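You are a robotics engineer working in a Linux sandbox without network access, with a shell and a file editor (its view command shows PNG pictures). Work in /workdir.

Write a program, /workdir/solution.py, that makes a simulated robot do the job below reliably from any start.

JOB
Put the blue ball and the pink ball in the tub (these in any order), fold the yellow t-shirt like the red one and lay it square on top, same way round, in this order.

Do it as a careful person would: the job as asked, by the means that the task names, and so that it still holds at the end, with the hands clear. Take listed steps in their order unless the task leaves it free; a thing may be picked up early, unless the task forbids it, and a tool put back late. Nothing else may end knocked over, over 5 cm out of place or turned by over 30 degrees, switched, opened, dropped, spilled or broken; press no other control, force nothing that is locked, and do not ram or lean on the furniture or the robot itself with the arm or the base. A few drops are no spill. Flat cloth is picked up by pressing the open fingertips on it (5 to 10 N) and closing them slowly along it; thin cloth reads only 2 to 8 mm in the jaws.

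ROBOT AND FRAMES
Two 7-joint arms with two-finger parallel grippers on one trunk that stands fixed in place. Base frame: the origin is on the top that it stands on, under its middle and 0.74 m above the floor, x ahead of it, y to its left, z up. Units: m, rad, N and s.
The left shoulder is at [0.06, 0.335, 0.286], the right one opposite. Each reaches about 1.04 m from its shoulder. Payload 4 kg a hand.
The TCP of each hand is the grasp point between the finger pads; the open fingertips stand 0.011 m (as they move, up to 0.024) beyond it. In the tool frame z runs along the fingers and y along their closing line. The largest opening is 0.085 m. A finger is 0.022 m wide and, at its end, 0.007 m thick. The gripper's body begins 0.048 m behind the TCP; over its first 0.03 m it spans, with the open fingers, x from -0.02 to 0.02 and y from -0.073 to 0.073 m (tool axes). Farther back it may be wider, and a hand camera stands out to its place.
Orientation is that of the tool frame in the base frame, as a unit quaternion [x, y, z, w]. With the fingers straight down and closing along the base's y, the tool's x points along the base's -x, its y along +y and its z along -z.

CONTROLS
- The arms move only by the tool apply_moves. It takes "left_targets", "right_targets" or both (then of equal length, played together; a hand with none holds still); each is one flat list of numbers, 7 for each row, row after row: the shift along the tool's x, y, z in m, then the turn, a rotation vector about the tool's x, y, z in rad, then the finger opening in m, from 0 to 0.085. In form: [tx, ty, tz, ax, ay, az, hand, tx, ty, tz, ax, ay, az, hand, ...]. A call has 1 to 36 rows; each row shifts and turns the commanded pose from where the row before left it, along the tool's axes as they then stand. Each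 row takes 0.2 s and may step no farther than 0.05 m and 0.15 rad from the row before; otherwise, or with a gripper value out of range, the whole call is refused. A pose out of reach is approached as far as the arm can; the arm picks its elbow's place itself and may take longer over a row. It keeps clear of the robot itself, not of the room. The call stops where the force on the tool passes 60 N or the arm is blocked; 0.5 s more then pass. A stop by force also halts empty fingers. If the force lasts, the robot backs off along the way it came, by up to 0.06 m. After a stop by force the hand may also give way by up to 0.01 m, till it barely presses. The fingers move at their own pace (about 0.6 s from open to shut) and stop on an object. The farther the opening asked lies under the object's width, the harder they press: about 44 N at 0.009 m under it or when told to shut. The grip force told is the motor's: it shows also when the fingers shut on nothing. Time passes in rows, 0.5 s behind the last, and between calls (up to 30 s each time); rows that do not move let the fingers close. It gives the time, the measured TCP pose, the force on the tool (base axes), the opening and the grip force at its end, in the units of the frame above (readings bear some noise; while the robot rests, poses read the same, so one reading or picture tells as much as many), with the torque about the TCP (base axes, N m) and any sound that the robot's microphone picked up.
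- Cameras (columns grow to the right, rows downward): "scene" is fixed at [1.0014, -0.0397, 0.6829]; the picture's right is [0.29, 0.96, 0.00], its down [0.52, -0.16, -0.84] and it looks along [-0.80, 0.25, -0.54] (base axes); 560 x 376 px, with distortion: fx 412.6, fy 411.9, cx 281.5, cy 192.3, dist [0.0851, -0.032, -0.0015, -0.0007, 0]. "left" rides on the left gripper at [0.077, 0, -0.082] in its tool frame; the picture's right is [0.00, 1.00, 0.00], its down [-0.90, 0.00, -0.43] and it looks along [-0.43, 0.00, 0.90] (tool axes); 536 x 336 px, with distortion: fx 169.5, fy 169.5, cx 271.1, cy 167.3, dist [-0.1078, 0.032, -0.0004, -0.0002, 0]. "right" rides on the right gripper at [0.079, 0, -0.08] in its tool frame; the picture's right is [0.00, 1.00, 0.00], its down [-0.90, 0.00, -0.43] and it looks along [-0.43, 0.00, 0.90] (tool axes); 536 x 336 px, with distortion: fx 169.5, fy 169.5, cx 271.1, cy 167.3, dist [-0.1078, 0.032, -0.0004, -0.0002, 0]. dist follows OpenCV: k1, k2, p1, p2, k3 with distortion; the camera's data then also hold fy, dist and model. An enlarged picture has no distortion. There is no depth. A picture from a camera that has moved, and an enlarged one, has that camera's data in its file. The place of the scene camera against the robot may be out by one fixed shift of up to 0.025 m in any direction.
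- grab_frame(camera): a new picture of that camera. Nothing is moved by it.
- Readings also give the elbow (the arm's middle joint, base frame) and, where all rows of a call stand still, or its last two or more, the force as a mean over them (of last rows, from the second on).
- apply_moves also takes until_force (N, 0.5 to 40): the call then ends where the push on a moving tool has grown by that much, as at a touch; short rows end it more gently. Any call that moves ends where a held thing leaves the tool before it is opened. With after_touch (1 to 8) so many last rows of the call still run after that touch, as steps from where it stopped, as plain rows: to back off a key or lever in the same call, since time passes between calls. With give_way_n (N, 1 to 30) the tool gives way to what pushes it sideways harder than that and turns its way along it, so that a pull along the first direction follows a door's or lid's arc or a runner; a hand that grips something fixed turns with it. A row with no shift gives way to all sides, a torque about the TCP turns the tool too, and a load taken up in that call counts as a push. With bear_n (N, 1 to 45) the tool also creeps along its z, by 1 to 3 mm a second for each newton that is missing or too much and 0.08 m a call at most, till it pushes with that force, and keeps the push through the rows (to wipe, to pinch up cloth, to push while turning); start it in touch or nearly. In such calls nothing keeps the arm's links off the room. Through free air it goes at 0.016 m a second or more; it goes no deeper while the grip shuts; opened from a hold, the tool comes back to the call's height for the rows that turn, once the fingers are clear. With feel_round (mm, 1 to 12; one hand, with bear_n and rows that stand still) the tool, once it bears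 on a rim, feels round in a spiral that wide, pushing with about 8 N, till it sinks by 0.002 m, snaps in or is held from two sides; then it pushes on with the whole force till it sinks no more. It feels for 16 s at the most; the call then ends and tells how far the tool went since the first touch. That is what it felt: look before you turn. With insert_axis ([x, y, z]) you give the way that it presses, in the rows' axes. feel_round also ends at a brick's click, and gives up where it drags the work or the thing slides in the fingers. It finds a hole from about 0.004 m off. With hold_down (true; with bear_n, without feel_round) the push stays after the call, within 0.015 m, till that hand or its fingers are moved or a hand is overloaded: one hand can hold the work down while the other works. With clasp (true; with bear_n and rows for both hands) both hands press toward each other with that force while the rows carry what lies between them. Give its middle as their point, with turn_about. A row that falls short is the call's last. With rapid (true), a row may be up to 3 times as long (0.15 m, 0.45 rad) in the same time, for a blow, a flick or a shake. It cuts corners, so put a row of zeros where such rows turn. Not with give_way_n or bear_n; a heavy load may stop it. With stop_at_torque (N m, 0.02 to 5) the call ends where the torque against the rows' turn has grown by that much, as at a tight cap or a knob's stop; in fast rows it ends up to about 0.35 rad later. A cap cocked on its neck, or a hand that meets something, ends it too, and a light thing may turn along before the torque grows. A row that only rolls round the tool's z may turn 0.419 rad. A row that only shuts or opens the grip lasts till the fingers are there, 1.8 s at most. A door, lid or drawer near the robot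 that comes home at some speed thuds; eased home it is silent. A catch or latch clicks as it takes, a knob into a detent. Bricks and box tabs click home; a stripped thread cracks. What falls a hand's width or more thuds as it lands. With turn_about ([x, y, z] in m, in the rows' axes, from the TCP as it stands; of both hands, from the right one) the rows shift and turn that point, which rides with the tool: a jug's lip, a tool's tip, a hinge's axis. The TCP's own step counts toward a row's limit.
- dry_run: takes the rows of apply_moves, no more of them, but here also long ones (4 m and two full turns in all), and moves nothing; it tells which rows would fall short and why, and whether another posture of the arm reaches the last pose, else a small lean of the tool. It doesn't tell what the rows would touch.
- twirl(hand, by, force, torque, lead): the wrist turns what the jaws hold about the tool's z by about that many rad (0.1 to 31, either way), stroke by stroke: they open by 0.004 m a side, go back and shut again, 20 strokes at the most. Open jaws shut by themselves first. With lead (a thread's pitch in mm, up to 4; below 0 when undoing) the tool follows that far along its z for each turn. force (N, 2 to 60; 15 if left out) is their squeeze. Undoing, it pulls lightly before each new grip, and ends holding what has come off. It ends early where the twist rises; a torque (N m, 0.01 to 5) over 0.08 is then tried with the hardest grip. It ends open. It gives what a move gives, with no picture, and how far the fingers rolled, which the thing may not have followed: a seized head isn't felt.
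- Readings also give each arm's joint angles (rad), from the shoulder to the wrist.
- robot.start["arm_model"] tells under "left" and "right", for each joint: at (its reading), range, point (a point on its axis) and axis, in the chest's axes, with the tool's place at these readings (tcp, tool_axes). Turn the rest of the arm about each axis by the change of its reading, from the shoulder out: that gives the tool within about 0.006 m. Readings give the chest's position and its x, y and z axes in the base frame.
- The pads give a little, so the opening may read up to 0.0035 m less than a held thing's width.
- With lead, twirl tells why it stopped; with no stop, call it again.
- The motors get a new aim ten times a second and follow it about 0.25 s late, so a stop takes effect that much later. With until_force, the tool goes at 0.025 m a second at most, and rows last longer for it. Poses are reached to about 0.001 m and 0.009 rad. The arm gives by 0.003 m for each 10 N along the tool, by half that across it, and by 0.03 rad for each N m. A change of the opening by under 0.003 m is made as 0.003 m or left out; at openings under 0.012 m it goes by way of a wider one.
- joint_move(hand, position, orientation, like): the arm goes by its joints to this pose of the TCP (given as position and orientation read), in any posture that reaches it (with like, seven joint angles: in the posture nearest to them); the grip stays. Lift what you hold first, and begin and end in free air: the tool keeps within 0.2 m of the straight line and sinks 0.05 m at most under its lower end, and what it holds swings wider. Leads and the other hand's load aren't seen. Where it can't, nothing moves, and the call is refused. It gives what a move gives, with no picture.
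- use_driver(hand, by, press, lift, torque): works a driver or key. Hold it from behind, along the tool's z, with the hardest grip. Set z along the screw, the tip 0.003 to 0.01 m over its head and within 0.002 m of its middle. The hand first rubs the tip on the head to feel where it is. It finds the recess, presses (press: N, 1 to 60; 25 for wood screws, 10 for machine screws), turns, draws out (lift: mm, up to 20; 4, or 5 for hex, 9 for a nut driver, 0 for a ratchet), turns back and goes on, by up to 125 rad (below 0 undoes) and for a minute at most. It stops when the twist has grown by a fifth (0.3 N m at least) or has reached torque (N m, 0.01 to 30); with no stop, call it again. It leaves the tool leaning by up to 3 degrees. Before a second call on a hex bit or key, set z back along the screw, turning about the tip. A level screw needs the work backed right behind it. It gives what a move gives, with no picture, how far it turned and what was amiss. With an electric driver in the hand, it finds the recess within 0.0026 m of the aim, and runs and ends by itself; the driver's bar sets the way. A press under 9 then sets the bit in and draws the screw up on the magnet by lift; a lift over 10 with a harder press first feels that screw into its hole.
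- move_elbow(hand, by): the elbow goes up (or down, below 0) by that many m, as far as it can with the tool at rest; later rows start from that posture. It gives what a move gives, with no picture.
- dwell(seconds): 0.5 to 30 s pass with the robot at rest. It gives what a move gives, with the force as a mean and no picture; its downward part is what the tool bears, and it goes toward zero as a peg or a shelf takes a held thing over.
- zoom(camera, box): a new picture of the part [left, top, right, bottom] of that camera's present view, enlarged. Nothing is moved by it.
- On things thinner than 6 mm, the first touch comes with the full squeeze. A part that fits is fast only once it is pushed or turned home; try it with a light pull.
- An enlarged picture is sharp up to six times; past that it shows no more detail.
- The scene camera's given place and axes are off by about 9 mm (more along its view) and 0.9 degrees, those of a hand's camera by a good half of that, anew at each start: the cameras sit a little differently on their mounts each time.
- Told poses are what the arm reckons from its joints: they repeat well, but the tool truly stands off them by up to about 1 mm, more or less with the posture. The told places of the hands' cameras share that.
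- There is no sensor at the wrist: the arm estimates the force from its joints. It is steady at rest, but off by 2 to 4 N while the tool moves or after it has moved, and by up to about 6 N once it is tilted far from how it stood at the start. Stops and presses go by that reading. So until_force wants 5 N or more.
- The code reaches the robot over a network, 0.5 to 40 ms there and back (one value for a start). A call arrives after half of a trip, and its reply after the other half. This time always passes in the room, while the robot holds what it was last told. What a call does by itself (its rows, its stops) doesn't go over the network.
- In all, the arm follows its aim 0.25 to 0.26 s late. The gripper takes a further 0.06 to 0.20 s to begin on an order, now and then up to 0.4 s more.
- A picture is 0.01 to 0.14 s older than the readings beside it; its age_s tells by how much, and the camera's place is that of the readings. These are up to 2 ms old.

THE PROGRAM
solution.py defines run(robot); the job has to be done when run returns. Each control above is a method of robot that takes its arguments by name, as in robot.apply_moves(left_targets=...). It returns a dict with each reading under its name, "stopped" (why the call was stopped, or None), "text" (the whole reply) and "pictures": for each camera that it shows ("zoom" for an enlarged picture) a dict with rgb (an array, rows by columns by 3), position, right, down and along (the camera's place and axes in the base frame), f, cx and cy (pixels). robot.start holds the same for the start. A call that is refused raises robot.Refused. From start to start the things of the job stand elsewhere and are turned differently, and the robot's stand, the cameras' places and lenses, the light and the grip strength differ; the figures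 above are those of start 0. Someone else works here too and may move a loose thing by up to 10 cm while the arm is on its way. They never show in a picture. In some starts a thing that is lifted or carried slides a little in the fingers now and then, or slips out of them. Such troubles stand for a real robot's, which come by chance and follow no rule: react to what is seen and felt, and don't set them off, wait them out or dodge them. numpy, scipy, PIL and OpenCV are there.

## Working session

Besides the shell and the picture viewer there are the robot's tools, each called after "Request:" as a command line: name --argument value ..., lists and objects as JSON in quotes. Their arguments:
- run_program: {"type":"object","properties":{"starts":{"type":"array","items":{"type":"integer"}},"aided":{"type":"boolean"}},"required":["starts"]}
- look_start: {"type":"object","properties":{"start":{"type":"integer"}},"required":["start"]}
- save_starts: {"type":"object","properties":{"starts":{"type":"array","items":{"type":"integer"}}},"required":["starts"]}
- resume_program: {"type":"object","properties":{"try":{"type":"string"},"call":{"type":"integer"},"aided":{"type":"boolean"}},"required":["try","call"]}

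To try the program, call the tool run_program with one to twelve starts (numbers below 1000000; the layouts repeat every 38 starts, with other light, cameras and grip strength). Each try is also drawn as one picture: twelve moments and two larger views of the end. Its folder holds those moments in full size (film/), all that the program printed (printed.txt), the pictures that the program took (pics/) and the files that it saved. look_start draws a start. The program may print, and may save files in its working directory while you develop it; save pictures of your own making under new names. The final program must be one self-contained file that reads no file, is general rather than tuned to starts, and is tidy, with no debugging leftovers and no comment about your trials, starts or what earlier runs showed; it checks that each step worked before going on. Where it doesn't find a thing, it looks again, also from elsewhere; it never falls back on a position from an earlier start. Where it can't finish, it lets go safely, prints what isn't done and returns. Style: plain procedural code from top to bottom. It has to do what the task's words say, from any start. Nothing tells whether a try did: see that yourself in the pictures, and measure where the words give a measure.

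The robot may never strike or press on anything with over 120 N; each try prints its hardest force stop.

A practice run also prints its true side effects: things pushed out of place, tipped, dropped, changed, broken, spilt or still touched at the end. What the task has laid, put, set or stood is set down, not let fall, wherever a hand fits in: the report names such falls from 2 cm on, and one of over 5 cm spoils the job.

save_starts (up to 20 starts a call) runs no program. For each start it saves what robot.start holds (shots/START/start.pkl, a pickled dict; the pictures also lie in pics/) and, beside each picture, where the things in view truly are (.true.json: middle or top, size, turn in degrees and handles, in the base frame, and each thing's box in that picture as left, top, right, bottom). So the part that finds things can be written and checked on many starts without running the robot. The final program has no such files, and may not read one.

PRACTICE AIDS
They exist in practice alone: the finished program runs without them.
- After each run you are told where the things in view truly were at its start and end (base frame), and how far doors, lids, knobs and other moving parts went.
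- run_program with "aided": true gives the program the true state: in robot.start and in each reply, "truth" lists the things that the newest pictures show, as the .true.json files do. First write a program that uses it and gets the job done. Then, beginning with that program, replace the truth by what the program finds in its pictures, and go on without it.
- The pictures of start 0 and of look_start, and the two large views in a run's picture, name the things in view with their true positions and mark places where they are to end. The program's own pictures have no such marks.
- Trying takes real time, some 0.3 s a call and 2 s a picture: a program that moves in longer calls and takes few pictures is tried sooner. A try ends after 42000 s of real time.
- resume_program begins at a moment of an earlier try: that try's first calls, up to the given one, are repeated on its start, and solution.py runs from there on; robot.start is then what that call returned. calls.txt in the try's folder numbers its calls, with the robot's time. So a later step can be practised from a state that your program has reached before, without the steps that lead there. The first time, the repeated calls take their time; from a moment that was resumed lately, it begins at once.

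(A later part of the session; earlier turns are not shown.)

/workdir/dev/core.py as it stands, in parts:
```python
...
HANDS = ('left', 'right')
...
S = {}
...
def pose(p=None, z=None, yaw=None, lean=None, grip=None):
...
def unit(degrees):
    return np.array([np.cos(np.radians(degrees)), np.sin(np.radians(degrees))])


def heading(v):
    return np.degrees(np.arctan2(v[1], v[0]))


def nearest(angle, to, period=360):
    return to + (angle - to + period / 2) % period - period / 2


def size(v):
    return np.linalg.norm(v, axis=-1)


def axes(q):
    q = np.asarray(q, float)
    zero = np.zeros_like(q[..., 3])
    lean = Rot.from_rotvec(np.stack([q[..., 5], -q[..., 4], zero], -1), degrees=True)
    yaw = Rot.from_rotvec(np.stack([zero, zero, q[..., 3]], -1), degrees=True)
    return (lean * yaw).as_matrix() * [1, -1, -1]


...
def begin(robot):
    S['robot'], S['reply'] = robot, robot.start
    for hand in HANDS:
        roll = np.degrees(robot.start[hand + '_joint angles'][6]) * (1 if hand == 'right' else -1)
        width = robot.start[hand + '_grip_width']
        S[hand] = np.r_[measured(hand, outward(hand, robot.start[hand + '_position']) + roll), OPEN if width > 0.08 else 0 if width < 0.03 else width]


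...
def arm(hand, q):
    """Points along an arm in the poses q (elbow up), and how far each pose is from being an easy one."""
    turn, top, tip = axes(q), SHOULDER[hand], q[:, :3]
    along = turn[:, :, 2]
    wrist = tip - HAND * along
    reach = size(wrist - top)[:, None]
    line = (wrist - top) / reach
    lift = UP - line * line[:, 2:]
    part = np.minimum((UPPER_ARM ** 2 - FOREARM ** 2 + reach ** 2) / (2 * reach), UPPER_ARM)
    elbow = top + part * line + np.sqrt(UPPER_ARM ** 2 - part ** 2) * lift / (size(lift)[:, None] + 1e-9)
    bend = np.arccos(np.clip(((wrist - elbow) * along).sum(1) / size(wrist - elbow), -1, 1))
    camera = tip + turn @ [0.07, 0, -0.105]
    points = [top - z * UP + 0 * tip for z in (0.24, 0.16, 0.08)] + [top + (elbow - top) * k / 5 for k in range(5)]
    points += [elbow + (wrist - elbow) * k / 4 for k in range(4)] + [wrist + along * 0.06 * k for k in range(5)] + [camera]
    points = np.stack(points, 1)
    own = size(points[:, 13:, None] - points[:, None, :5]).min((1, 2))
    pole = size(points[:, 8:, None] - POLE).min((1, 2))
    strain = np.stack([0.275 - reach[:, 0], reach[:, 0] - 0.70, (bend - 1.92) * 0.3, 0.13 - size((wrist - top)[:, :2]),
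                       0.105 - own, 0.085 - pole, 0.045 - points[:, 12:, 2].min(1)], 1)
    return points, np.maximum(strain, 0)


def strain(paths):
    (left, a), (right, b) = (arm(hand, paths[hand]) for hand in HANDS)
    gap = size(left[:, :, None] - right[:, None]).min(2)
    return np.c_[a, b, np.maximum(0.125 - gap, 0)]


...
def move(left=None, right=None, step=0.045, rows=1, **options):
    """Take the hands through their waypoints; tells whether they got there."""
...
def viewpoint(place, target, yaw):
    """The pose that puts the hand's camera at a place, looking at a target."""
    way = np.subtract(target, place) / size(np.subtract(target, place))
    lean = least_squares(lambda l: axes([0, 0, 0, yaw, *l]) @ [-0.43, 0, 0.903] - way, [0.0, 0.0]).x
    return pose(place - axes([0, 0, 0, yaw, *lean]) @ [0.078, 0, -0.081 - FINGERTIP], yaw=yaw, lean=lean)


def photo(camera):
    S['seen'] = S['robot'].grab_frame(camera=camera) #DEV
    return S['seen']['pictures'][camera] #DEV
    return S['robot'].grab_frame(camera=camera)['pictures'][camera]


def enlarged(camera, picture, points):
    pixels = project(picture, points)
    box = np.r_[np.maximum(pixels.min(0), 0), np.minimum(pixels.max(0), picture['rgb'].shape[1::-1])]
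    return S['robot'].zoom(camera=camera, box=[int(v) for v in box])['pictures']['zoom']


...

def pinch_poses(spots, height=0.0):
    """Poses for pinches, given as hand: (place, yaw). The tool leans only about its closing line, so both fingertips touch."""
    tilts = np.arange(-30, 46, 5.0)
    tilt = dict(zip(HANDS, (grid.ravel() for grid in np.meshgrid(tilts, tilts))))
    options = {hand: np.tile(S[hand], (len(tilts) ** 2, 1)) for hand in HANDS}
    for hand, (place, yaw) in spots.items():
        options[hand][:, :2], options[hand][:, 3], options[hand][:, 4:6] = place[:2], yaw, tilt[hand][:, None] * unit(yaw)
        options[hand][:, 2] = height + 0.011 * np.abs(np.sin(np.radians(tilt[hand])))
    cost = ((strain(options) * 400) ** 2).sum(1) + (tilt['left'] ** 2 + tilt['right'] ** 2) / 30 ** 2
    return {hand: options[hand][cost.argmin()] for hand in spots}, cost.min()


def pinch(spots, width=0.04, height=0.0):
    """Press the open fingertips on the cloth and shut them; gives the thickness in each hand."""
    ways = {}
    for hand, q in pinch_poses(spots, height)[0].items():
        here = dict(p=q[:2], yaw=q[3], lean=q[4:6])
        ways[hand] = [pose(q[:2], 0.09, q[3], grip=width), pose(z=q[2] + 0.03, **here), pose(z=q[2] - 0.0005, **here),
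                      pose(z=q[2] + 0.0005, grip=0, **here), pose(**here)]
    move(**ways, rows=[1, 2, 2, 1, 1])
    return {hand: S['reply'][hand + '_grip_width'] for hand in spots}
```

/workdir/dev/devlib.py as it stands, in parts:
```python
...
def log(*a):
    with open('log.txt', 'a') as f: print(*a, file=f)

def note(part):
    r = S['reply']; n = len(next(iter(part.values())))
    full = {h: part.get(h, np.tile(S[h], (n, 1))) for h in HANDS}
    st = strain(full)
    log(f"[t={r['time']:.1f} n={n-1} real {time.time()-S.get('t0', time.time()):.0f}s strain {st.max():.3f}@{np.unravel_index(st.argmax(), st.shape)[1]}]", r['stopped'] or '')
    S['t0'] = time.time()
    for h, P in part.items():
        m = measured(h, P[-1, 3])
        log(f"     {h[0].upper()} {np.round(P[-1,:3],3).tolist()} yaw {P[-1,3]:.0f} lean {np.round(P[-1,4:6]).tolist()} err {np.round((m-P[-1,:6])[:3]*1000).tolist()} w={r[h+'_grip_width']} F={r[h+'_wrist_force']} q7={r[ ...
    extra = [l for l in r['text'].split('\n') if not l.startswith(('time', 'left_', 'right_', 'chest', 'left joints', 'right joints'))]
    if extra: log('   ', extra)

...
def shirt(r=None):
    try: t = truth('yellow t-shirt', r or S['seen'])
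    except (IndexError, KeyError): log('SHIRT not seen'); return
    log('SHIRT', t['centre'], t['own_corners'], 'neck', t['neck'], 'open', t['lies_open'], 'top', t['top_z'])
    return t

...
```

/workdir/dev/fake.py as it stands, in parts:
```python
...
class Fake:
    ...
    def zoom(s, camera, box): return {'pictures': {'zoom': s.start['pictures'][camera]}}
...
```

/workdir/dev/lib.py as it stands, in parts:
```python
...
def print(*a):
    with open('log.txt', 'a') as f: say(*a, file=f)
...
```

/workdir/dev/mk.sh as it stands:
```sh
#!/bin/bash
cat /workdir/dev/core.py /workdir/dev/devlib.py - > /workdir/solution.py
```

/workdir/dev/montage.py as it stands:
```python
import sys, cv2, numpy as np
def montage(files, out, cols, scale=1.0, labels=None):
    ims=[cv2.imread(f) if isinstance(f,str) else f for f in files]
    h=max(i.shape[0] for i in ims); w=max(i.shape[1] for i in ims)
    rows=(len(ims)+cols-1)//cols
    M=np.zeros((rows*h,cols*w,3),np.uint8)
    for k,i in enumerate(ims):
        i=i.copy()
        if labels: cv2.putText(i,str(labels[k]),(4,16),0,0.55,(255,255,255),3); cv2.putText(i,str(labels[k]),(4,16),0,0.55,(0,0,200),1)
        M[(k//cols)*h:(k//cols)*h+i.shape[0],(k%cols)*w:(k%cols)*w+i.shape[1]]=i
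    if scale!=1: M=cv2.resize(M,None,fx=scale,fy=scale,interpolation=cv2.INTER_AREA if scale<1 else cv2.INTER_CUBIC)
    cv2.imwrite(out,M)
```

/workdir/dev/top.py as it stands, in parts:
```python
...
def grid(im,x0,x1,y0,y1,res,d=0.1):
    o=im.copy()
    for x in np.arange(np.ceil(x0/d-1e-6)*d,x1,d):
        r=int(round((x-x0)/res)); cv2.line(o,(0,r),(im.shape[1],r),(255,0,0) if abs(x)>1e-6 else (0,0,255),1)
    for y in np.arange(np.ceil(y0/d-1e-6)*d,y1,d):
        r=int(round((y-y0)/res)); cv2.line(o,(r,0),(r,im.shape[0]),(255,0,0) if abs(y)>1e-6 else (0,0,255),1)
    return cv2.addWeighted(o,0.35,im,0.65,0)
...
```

View /workdir/view/a.png

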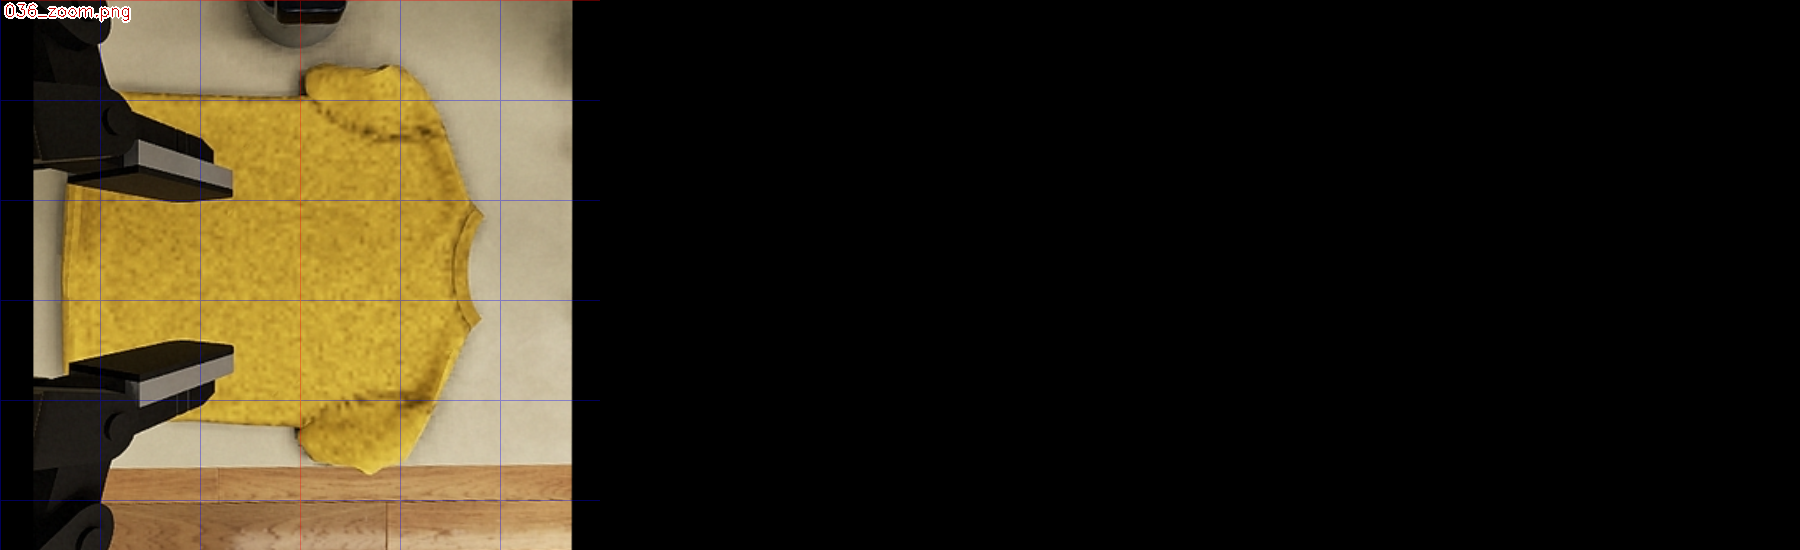

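```bash
cd /workdir; cat > /tmp/body.py <<'EOF'
def fold(spots, ends, width=0.035, rise=0.8, drop=0.012, step=0.03):
    log(pinch(spots, width))
    ways = {}
    for h in spots:
        a, b = np.array(spots[h][0]), np.array(ends[h])
        r = size(b - a) / 2
        ways[h] = [pose(a + (b - a) * (1 - np.cos(t)) / 2, drop * t / np.pi + rise * r * np.sin(t)) for t in np.radians([40, 75, 110, 145, 180])]
        ways[h] += [pose(grip=0.03), pose(), pose(z=0.1)]
    move(**ways, step=step)

def look(c):
    move(left=pose([0.3, 0.35, 0.25]), right=viewpoint([c[0], c[1] - 0.16, 0.43], [c[0], c[1] - 0.0, 0], 90))
    p = photo('right'); shirt()
    enlarged('right', p, [[c[0] + 0.22, c[1] + 0.25, 0], [c[0] - 0.22, c[1] - 0.27, 0]])

def run(robot):
    begin(robot)
    fold({'left': ([0.085, 0.075], -90), 'right': ([0.114, -0.215], 90)}, {'left': [0.251, 0.075], 'right': [0.222, -0.215]})
    look([0.27, -0.02])
    fold({'left': ([0.445, 0.075], -90), 'right': ([0.402, -0.212], 90)}, {'left': [0.259, 0.075], 'right': [0.302, -0.212]})
    look([0.27, -0.02])
    fold({'left': ([0.325, 0.135], 0), 'right': ([0.195, 0.135], 180)}, {'left': [0.325, -0.21], 'right': [0.195, -0.21]}, width=0.05, rise=0.7, drop=0.02, step=0.04)
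    photo('scene')
    look([0.27, -0.08])
EOF
bash dev/mk.sh < /tmp/body.py; python3 dev/fake.py 25
```

```text
[t=7.7 n=36 real -0s strain 0.000@0] 
     L [0.159, 0.194, 0.125] yaw -31 lean [-6.0, 5.0]
     R [0.187, -0.149, 0.129] yaw 110 lean [-2.0, -8.0]
[t=11.6 n=17 real 0s strain 0.030@5] 
     L [0.085, 0.075, 0.0] yaw -90 lean [0.0, -0.0]
     R [0.114, -0.215, 0.006] yaw 90 lean [-0.0, -30.0]
{'left': 0.004, 'right': 0.004}
[t=15.1 n=15 real 0s strain 0.029@5] 
     L [0.251, 0.075, 0.1] yaw -90 lean [-0.0, -2.0]
     R [0.222, -0.215, 0.1] yaw 90 lean [0.0, -17.0]
[t=17.2 n=8 real 0s strain 0.000@0] 
     L [0.3, 0.35, 0.25] yaw -90 lean [-0.0, -1.0]
     R [0.27, -0.159, 0.301] yaw 90 lean [0.0, 46.0]
SHIRT not seen
[t=20.9 n=16 real 0s strain 0.000@0] 
     L [0.445, 0.075, 0.0] yaw -90 lean [0.0, -0.0]
     R [0.402, -0.212, 0.0] yaw 90 lean [0.0, 0.0]
{'left': 0.004, 'right': 0.004}
[t=24.4 n=15 real 0s strain 0.000@0] 
     L [0.259, 0.075, 0.1] yaw -90 lean [0.0, -0.0]
     R [0.302, -0.212, 0.1] yaw 90 lean [0.0, 0.0]
[t=26.5 n=8 real 0s strain 0.000@0] 
     L [0.3, 0.35, 0.25] yaw -90 lean [0.0, -0.0]
     R [0.27, -0.159, 0.301] yaw 90 lean [0.0, 46.0]
SHIRT not seen
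[t=32.2 n=26 real 0s strain 0.000@0] 
     L [0.325, 0.135, 0.0] yaw 0 lean [0.0, 0.0]
     R [0.195, 0.135, 0.0] yaw 180 lean [-0.0, 0.0]
{'left': 0.004, 'right': 0.004}
[t=36.3 n=18 real 0s strain 0.000@7] 
     L [0.325, -0.21, 0.1] yaw 0 lean [-13.0, -7.0]
     R [0.195, -0.21, 0.1] yaw 180 lean [-7.0, -15.0]
[t=42.0 n=26 real 0s strain 0.000@0] 
     L [0.3, 0.35, 0.25] yaw 0 lean [-5.0, -3.0]
     R [0.27, -0.219, 0.301] yaw 90 lean [0.0, 46.0]
SHIRT not seen

cpu 0.9128186702728271
```

```bash
cd /workdir; python3 - <<'EOF'
s=open('dev/core.py').read()
s=s.replace("""    bend = np.arccos(np.clip(((wrist - elbow) * along).sum(1) / size(wrist - elbow), -1, 1))
""","""    forearm = np.einsum('nji,nj->ni', turn, wrist - elbow)
    bend = np.arctan2(size(forearm[:, :2]), forearm[:, 2])
    roll = nearest(heading(forearm.T), q[:, 3] - heading((wrist - top).T))
""")
s=s.replace("""(bend - 1.92) * 0.3, 0.13 - size((wrist - top)[:, :2]),
                       0.105 - own, 0.085 - pole, 0.045 - points[:, 12:, 2].min(1)], 1)""","""(bend - 1.92) * 0.3, 0.13 - size((wrist - top)[:, :2]),
                       0.105 - own, 0.085 - pole, 0.045 - points[:, 12:, 2].min(1), (abs(roll) - 150) * 0.002, (0.3 - bend) * 0.1], 1)""")
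a=s.index("def pinch_poses"); b=s.index("def pinch(")
s=s[:a]+'''def pinch_poses(spots, height=0.0):
    """Poses for pinches, given as hand: (place, wished yaw). The tool leans only about its closing line, so both fingertips touch."""
    swing, tilt = (grid.ravel() for grid in np.meshgrid(np.arange(-90, 91, 15.0), np.arange(-30, 46, 5.0)))
    best = {hand: np.r_[spots[hand][0][:2], 0, spots[hand][1], 0, 0, 0] if hand in spots else S[hand] for hand in HANDS}
    for hand in list(spots) * 2:
        options = {side: np.tile(best[side], (len(tilt), 1)) for side in HANDS}
        q = options[hand]
        q[:, 2], q[:, 3] = height + 0.011 * abs(np.sin(np.radians(tilt))), spots[hand][1] + swing
        q[:, 4:6] = (tilt * unit(q[:, 3])).T
        cost = ((strain(options) * 400) ** 2).sum(1) + (tilt / 30) ** 2 + (swing / 45) ** 2
        best[hand] = q[cost.argmin()]
    return {hand: best[hand] for hand in spots}, cost.min()


'''+s[b:]
open('dev/core.py','w').write(s)
s=open('dev/devlib.py').read()
s=s.replace("q7={r[h+'_joint angles'][6]:.2f}","q7={np.degrees(r[h+'_joint angles'][6])*(1 if h=='right' else -1):.0f}")
open('dev/devlib.py','w').write(s)
EOF
python3 - <<'EOF'
import sys; sys.path.insert(0,'/workdir/dev')
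from core import *
for h,q in (('right',[0.45,-0.15,0.2,90,0,26,0]),('right',[0.128,-0.21,0.02,0,-13,-19,0]),('left',[0.448,0.15,0,90,0,0,0]),('right',[0.27,-0.061,0.32,90,0,32,0])):
    q=np.array([q],float); P,_=arm(h,q); turn=axes(q); f=np.einsum('nji,nj->ni',turn,P[:,12]-P[:,8]); print(heading(f.T))
print(np.degrees([1.74,-0.83,2.16,1.19]))
EOF
bash dev/mk.sh < /tmp/body.py; python3 dev/fake.py 25
```

```text
[102.90185398]
[-56.42235265]
[115.49199868]
[78.73983964]
[ 99.69465635 -47.555497   123.75888375  68.18197762]
[t=7.7 n=36 real -0s strain 0.001@0] 
     L [0.119, 0.13, 0.106] yaw -36 lean [-5.0, 6.0]
     R [0.148, -0.184, 0.108] yaw 72 lean [-8.0, -14.0]
[t=10.4 n=11 real 0s strain 0.000@9] 
     L [0.085, 0.075, 0.002] yaw -60 lean [-5.0, 9.0]
     R [0.114, -0.215, 0.006] yaw 60 lean [-15.0, -26.0]
{'left': 0.004, 'right': 0.004}
[t=13.9 n=15 real 0s strain 0.000@0] 
     L [0.251, 0.075, 0.1] yaw -60 lean [-2.0, 2.0]
     R [0.222, -0.215, 0.1] yaw 60 lean [-6.0, -10.0]
[t=17.6 n=16 real 0s strain 0.000@0] 
     L [0.3, 0.35, 0.25] yaw -60 lean [-1.0, 1.0]
     R [0.27, -0.159, 0.301] yaw 90 lean [0.0, 46.0]
SHIRT not seen
[t=21.3 n=16 real 0s strain 0.000@0] 
     L [0.445, 0.075, 0.0] yaw -90 lean [0.0, -0.0]
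     R [0.402, -0.212, 0.0] yaw 90 lean [0.0, 0.0]
{'left': 0.004, 'right': 0.004}
[t=24.8 n=15 real 0s strain 0.000@17] 
     L [0.259, 0.075, 0.1] yaw -90 lean [0.0, 0.0]
     R [0.302, -0.212, 0.1] yaw 90 lean [-2.0, -1.0]
[t=26.9 n=8 real 0s strain 0.000@0] 
     L [0.3, 0.35, 0.25] yaw -90 lean [0.0, 0.0]
     R [0.27, -0.159, 0.301] yaw 90 lean [0.0, 46.0]
SHIRT not seen
[t=32.6 n=26 real 0s strain 0.000@0] 
     L [0.325, 0.135, 0.0] yaw 0 lean [0.0, 0.0]
     R [0.195, 0.135, 0.0] yaw 180 lean [-0.0, 0.0]
{'left': 0.004, 'right': 0.004}
[t=36.7 n=18 real 0s strain 0.000@28] 
     L [0.325, -0.21, 0.1] yaw 0 lean [-12.0, -6.0]
     R [0.195, -0.21, 0.1] yaw 180 lean [-6.0, -15.0]
[t=42.4 n=26 real 0s strain 0.000@0] 
     L [0.3, 0.35, 0.25] yaw 0 lean [-4.0, -2.0]
     R [0.27, -0.219, 0.301] yaw 90 lean [0.0, 46.0]
SHIRT not seen

cpu 1.2953441143035889
```

Request:
resume_program --try "runs/012_start25" --call 25 --aided true

```text
start 25: the program ran to its end; ended at 106 s after 16 calls; force stops 0; side effects: none; picture: runs/013_start25/film.png
truly, at the start (base frame, m): blue ball middle [0.311, 0.327, 0.024], turned 6.0 degrees; tub top [0.38, 0.583, 0.004], turned 82.0 degrees; pink ball middle [0.336, 0.225, 0.024], turned -5.0 degrees; yellow t-shirt middle [0.276, -0.096, 0.029], its own corners (two of the hem, then the upper outer ends) [[0.345, -0.065, 0.002], [0.314, -0.058, 0.001], [0.224, -0.13, 0.001], [0.357, -0.026, 0.002]], the middle of its top edge [0.344, -0.114, 0.036], 22% lying open; tub middle [0.38, 0.583, 0.015], turned 82.0 degrees; folded red t-shirt middle [0.127, 0.548, 0.031], turned 101.0 degrees; folded green t-shirt middle [0.116, 0.536, 0.01], turned 99.0 degrees
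truly, at the end (base frame, m): blue ball middle [0.311, 0.327, 0.024], turned 6.0 degrees; tub top [0.38, 0.583, 0.004], turned 82.0 degrees; pink ball middle [0.155, 0.318, 0.024], turned 172.0 degrees; yellow t-shirt middle [0.272, -0.143, 0.019], its own corners (two of the hem, then the upper outer ends) [[0.31, -0.238, 0.01], [0.227, -0.224, 0.015], [0.202, -0.088, 0.024], [0.323, -0.136, 0.012]], the middle of its top edge [0.284, -0.22, 0.042], 20% lying open; folded red t-shirt middle [0.127, 0.548, 0.031], turned 101.0 degrees; tub middle [0.38, 0.583, 0.015], turned 82.0 degrees; folded green t-shirt middle [0.116, 0.536, 0.01], turned 99.0 degrees
```

```bash
cd /workdir; cat $(ls -d runs/* | tail -1)/log.txt; python3 dev/top.py - zoom 40
```

```text
[t=70.3 n=18 real -0s strain 0.000@9] 
     L [0.085, 0.075, 0.002] yaw -60 lean [-5.0, 9.0] err [1.0, -2.0, 3.0] w=0.0046 F=[0.4, -0.8, 8.4] q7=58 elb [0.12, 0.02, -0.02]
     R [0.114, -0.215, 0.006] yaw 60 lean [-15.0, -26.0] err [-1.0, -1.0, 2.0] w=0.0032 F=[0.8, -1.3, 12.0] q7=13 elb [-0.03, 0.02, -0.0]
{'left': 0.0046, 'right': 0.0032}
[t=74.0 n=15 real 33s strain 0.000@0] 
     L [0.251, 0.075, 0.1] yaw -60 lean [-2.0, 2.0] err [1.0, -0.0, 1.0] w=0.0304 F=[0.1, -0.3, -1.1] q7=23 elb [0.1, 0.06, -0.02]
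     R [0.222, -0.215, 0.1] yaw 60 lean [-6.0, -10.0] err [-0.0, -1.0, -1.0] w=0.0301 F=[-1.0, 1.2, 4.1] q7=23 elb [-0.02, 0.02, -0.0]
[t=77.9 n=16 real 3s strain 0.000@0] 
     L [0.3, 0.35, 0.25] yaw -60 lean [-1.0, 1.0] err [-0.0, 1.0, 1.0] w=0.0304 F=[-0.1, -1.7, -0.6] q7=-70 elb [0.0, -0.04, -0.0]
     R [0.27, -0.159, 0.301] yaw 90 lean [0.0, 46.0] err [-1.0, -0.0, -0.0] w=0.0301 F=[1.3, 0.1, 1.5] q7=111 elb [-0.02, -0.1, -0.01]
SHIRT [0.293, -0.028, 0.008] [[0.407, -0.23, 0.002], [0.213, -0.23, 0.029], [0.248, 0.052, 0.016], [0.437, 0.049, 0.001]] neck [0.261, 0.167, 0.002] open 0.62 top 0.043
[t=81.8 n=16 real 11s strain 0.000@0] 
     L [0.445, 0.075, 0.0] yaw -90 lean [0.0, -0.0] err [1.0, -1.0, 3.0] w=0.0046 F=[-1.2, -0.1, 3.0] q7=-21 elb [0.08, 0.11, -0.03]
     R [0.402, -0.212, 0.0] yaw 90 lean [0.0, 0.0] err [-1.0, -1.0, 3.0] w=0.0024 F=[-4.9, 0.8, 11.5] q7=127 elb [-0.05, 0.15, -0.04]
{'left': 0.0046, 'right': 0.0024}
[t=85.9 n=15 real 34s strain 0.000@17] 
     L [0.259, 0.075, 0.1] yaw -90 lean [0.0, 0.0] err [-0.0, -0.0, 1.0] w=0.0304 F=[0.8, -0.9, -1.1] q7=-6 elb [0.1, 0.06, -0.02]
     R [0.302, -0.212, 0.1] yaw 90 lean [-2.0, -1.0] err [-0.0, -1.0, 0.0] w=0.0304 F=[-2.6, 0.8, 1.3] q7=106 elb [-0.05, 0.14, -0.03]
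[t=88.5 n=8 real 6s strain 0.000@0] 
     L [0.3, 0.35, 0.25] yaw -90 lean [0.0, 0.0] err [-1.0, 1.0, 1.0] w=0.0304 F=[0.6, -1.5, -1.0] q7=-105 elb [0.0, -0.05, -0.0]
     R [0.27, -0.159, 0.301] yaw 90 lean [0.0, 46.0] err [-0.0, -1.0, 0.0] w=0.0304 F=[1.7, -0.5, 3.0] q7=86 elb [-0.0, -0.22, -0.06]
SHIRT [0.273, -0.029, 0.011] [[0.321, -0.238, 0.034], [0.234, -0.234, 0.028], [0.253, 0.05, 0.009], [0.287, 0.052, 0.026]] neck [0.271, 0.167, 0.002] open 0.4 top 0.054
[t=95.0 n=26 real 16s strain 0.000@0] 
     L [0.325, 0.135, 0.0] yaw 0 lean [0.0, 0.0] err [1.0, -1.0, 3.0] w=0.0084 F=[-0.2, -0.3, 8.4] q7=69 elb [0.04, 0.05, -0.0]
     R [0.195, 0.135, 0.0] yaw 180 lean [-0.0, 0.0] err [-0.0, -0.0, 1.0] w=0.001 F=[-0.8, 1.1, 3.2] q7=140 elb [-0.12, 0.04, -0.03]
{'left': 0.0084, 'right': 0.001}
[t=100.0 n=18 real 41s strain 0.000@28] 
     L [0.325, -0.21, 0.1] yaw 0 lean [-12.0, -6.0] err [1.0, 1.0, 1.0] w=0.0297 F=[-1.2, -0.6, -0.3] q7=69 elb [0.08, 0.05, -0.02]
     R [0.195, -0.21, 0.1] yaw 180 lean [-6.0, -15.0] err [-0.0, -1.0, -0.0] w=0.0301 F=[-0.5, -0.3, 0.8] q7=144 elb [-0.05, 0.05, -0.01]
[t=105.8 n=26 real 8s strain 0.000@0] 
     L [0.3, 0.35, 0.25] yaw 0 lean [-4.0, -2.0] err [-2.0, 1.0, -1.0] w=0.0297 F=[-0.7, -1.1, 0.4] q7=-11 elb [-0.0, -0.01, -0.0]
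     R [0.27, -0.219, 0.301] yaw 90 lean [0.0, 46.0] err [-0.0, -1.0, 0.0] w=0.0301 F=[0.9, 1.2, 1.1] q7=99 elb [-0.06, -0.2, -0.06]
SHIRT [0.272, -0.143, 0.019] [[0.31, -0.238, 0.01], [0.227, -0.224, 0.015], [0.202, -0.088, 0.024], [0.323, -0.136, 0.012]] neck [0.284, -0.22, 0.042] open 0.2 top 0.066
```

View /workdir/view/a.png

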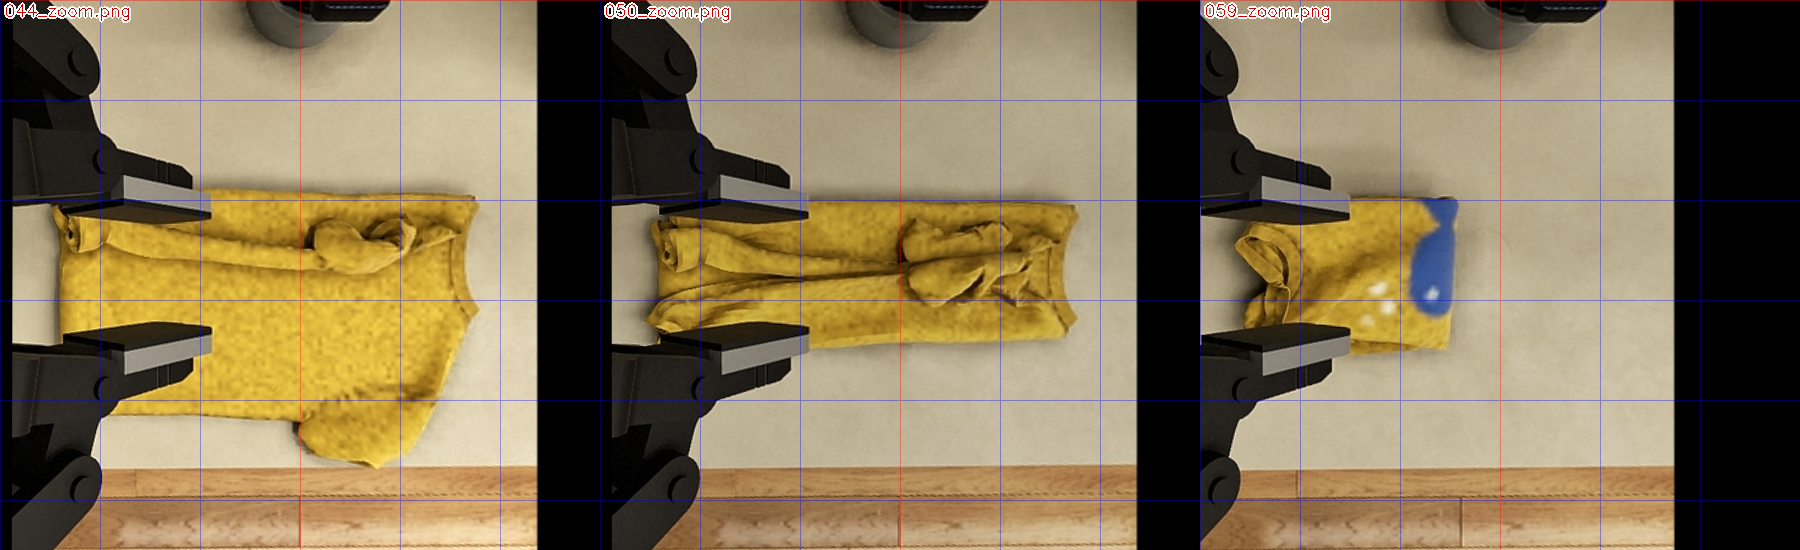

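```bash
cd /workdir; ls runs/013_start25/pics/*.png runs/013_start25/film | head -40; python3 - <<'EOF'
import cv2,glob,numpy as np
fs=sorted(glob.glob('/workdir/runs/013_start25/pics/*zoom.png'))[-3:]+sorted(glob.glob('/workdir/runs/013_start25/pics/*scene.png'))[-1:]
import sys; sys.path.insert(0,'/workdir/dev')
from montage import *
montage(fs,'/workdir/view/a.png',2,1.6,[f[-12:] for f in fs])
EOF
```

```text
runs/013_start25/pics/037_zoom.png
runs/013_start25/pics/043_right.png
runs/013_start25/pics/044_zoom.png
runs/013_start25/pics/049_right.png
runs/013_start25/pics/050_zoom.png
runs/013_start25/pics/055_scene.png
runs/013_start25/pics/058_right.png
runs/013_start25/pics/059_zoom.png

runs/013_start25/film:
00_42s.png
01_54s.png
02_64s.png
03_70s.png
04_78s.png
05_86s.png
06_86s.png
07_95s.png
08_100s.png
09_100s.png
10_106s.png
11_106s.png
```

View /workdir/view/a.png

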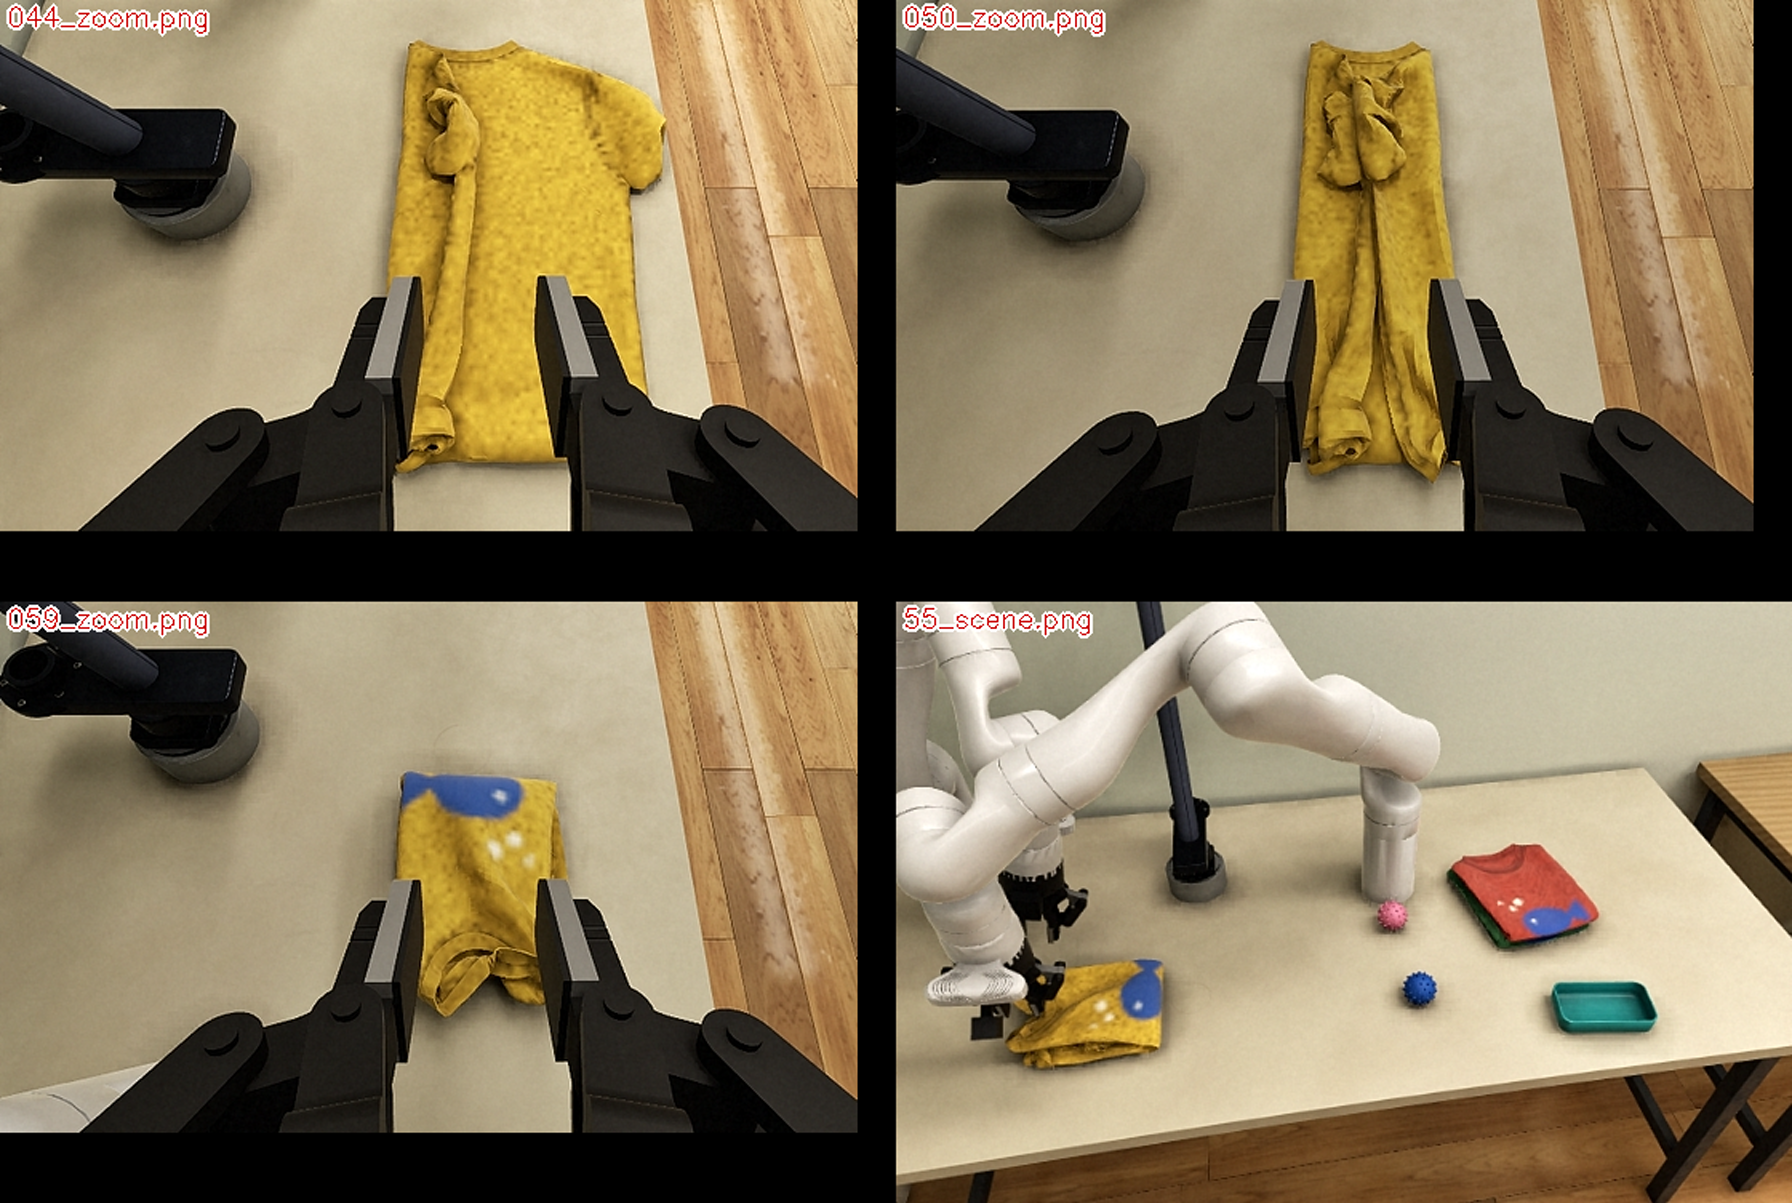

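View /workdir/runs/013_start25/film.png

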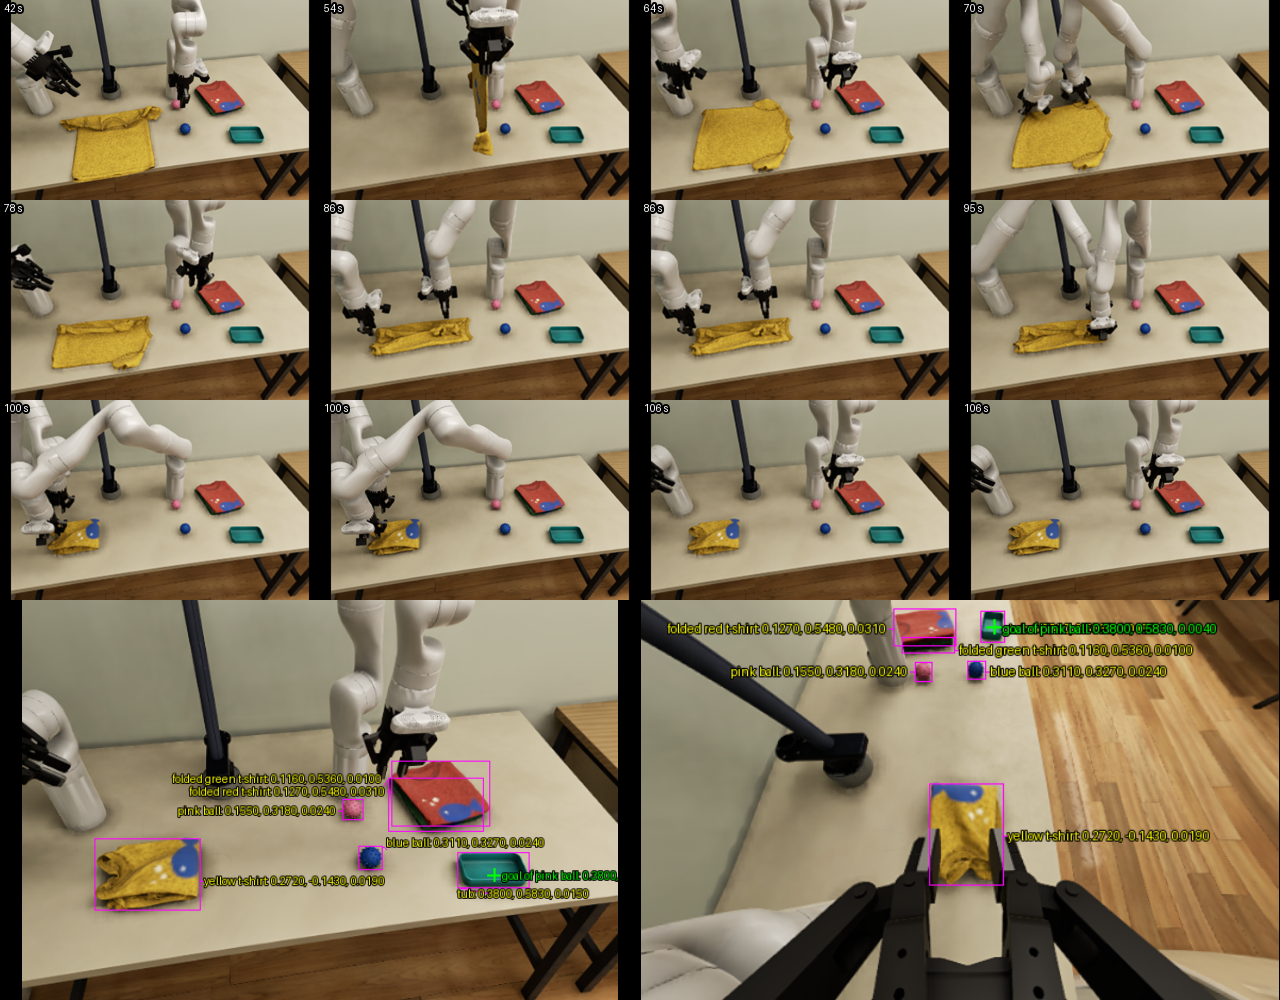

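```bash
cd /workdir; cat > /tmp/body.py <<'EOF'
def tuck(spots, inward, lean=None):
    log(pinch(spots, 0.04))
    inward = np.array(inward); ways = {}
    for h in spots:
        a = np.array(spots[h][0])
        ways[h] = [pose(a + inward * u, z) for u, z in [(0.03, 0.06), (0.09, 0.125), (0.15, 0.14), (0.15, 0.14), (0.13, 0.10), (0.085, 0.045), (0.05, 0.022)]]
        if lean is None:
            ways[h] += [pose(a + inward * 0.018, 0.008), pose(grip=0.025), pose(), pose(a - inward * 0.025, 0.014), pose(z=0.1)]
        else:
            l = inward * lean
            ways[h] += [pose(a + inward * 0.018, 0.01, lean=l), pose(grip=0.02, lean=l), pose(lean=l), pose(a - inward * 0.025, 0.025, lean=l), pose(z=0.1)]
    move(**ways, step=0.03, rows=[1, 1, 1, 2, 1, 1, 1, 2, 1, 1, 2, 1])

def look(c):
    move(left=pose([0.3, 0.38, 0.25], yaw=-20), right=viewpoint([c[0], c[1], 0.42], [c[0] - 0.11, c[1], 0], 0))
    p = photo('right'); shirt()
    enlarged('right', p, [[c[0] + 0.2, c[1] + 0.25, 0], [c[0] - 0.2, c[1] - 0.27, 0]])

def run(robot):
    begin(robot)
    tuck({'left': ([0.168, 0.135], -90), 'right': ([0.168, -0.218], 90)}, [1, 0])
    look([0.29, -0.02])
    tuck({'left': ([0.352, 0.135], -90), 'right': ([0.352, -0.218], -90)}, [-1, 0], 35)
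    look([0.27, -0.02])
    move(right=pose([0.3, -0.35, 0.25]))
    log(pinch({'left': ([0.26, -0.035], 0)}, 0.06))
    c, ax = np.array([0.127, 0.548]), unit(11)
    move(left=[pose(z=0.15), pose(z=0.3), pose([0.33, 0.25, 0.32], yaw=40), pose([0.27, 0.5, 0.32], yaw=90)], step=0.035)
    enlarged('scene', photo('scene'), [[0.3, 0.25, 0.35], [0.3, 0.75, 0.0]]); shirt()
    l = -ax * 40
    move(left=[pose(c - ax * 0.125, 0.27, yaw=101), pose(), pose(c - ax * 0.10, 0.22), pose(c, 0.125), pose(c + ax * 0.06, 0.075, lean=l), pose(c + ax * 0.097, 0.06, lean=l),
               pose(grip=0.03, lean=l), pose(lean=l), pose(c + ax * 0.15, 0.08, lean=l), pose(z=0.2)], step=0.03, rows=[1, 3, 1, 1, 1, 2, 1, 1, 2, 1])
    move(left=viewpoint([c[0] + 0.05, c[1], 0.40], [c[0] - 0.05, c[1], 0], 11))
    enlarged('left', photo('left'), [[c[0] + 0.16, c[1] + 0.2, 0.04], [c[0] - 0.16, c[1] - 0.2, 0.04]]); shirt()
    enlarged('scene', photo('scene'), [[c[0], c[1] - 0.2, 0.15], [c[0] + 0.1, c[1] + 0.2, 0.0]])
EOF
bash dev/mk.sh < /tmp/body.py; python3 dev/fake.py 25
```

```text
[t=7.7 n=36 real -0s strain 0.000@0] 
     L [0.224, 0.241, 0.125] yaw -31 lean [-3.0, 4.0]
     R [0.229, -0.151, 0.129] yaw 110 lean [-1.0, -9.0]
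[t=11.6 n=17 real 0s strain 0.000@0] 
     L [0.168, 0.135, 0.002] yaw -90 lean [-0.0, 10.0]
     R [0.168, -0.218, 0.005] yaw 90 lean [-0.0, -25.0]
{'left': 0.004, 'right': 0.004}
[t=17.5 n=27 real 0s strain 0.000@9] 
     L [0.143, 0.135, 0.1] yaw -90 lean [-1.0, 7.0]
     R [0.143, -0.218, 0.1] yaw 90 lean [-3.0, -22.0]
[t=21.2 n=16 real 0s strain 0.000@0] 
     L [0.3, 0.38, 0.25] yaw -20 lean [-0.0, 4.0]
     R [0.233, -0.02, 0.302] yaw 0 lean [11.0, 0.0]
SHIRT not seen
[t=26.1 n=22 real 0s strain 0.000@0] 
     L [0.352, 0.135, 0.0] yaw -90 lean [0.0, -0.0]
     R [0.352, -0.218, 0.001] yaw -90 lean [0.0, -5.0]
{'left': 0.004, 'right': 0.004}
[t=32.2 n=28 real 0s strain 0.000@0] 
     L [0.377, 0.135, 0.1] yaw -90 lean [-32.0, 0.0]
     R [0.377, -0.218, 0.1] yaw -90 lean [-32.0, 0.0]
[t=36.3 n=18 real 0s strain 0.000@0] 
     L [0.3, 0.38, 0.25] yaw -20 lean [-18.0, 0.0]
     R [0.213, -0.02, 0.302] yaw 0 lean [11.0, 0.0]
SHIRT not seen
[t=38.4 n=8 real 0s strain 0.000@0] 
     R [0.3, -0.35, 0.25] yaw 0 lean [7.0, 0.0]
[t=42.1 n=16 real 0s strain 0.000@0] 
     L [0.26, -0.035, 0.0] yaw 0 lean [0.0, 0.0]
{'left': 0.004}
[t=48.0 n=27 real 0s strain 0.000@0] 
     L [0.27, 0.5, 0.32] yaw 90 lean [0.0, 0.0]
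SHIRT not seen
[t=55.3 n=34 real 0s strain 0.000@0] 
     L [0.274, 0.577, 0.2] yaw 101 lean [-34.0, -7.0]
[t=59.4 n=18 real 0s strain 0.000@0] 
     L [0.122, 0.543, 0.282] yaw 11 lean [11.0, 5.0]
SHIRT not seen

cpu 1.3687050342559814
```

Request:
resume_program --try "runs/012_start25" --call 25 --aided true

```text
start 25: the program ran to its end; ended at 123 s after 21 calls; force stops 0; side effects: none; picture: runs/014_start25/film.png
truly, at the start (base frame, m): blue ball middle [0.311, 0.327, 0.024], turned 6.0 degrees; tub top [0.38, 0.583, 0.004], turned 82.0 degrees; pink ball middle [0.336, 0.225, 0.024], turned -5.0 degrees; yellow t-shirt middle [0.276, -0.096, 0.029], its own corners (two of the hem, then the upper outer ends) [[0.345, -0.065, 0.002], [0.314, -0.058, 0.001], [0.224, -0.13, 0.001], [0.357, -0.026, 0.002]], the middle of its top edge [0.344, -0.114, 0.036], 22% lying open; tub middle [0.38, 0.583, 0.015], turned 82.0 degrees; folded red t-shirt middle [0.127, 0.548, 0.031], turned 101.0 degrees; folded green t-shirt middle [0.116, 0.536, 0.01], turned 99.0 degrees
truly, at the end (base frame, m): blue ball middle [0.311, 0.327, 0.024], turned 6.0 degrees; tub top [0.38, 0.583, 0.004], turned 82.0 degrees; pink ball middle [0.155, 0.318, 0.024], turned 172.0 degrees; yellow t-shirt middle [0.109, 0.544, 0.061], its own corners (two of the hem, then the upper outer ends) [[0.009, 0.624, 0.042], [0.086, 0.5, 0.043], [0.006, 0.518, 0.019], [0.006, 0.598, 0.051]], the middle of its top edge [0.03, 0.525, 0.07], 26% lying open; folded red t-shirt middle [0.127, 0.548, 0.031], turned 101.0 degrees; folded green t-shirt middle [0.116, 0.536, 0.01], turned 99.0 degrees; tub middle [0.38, 0.583, 0.015], turned 82.0 degrees
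```

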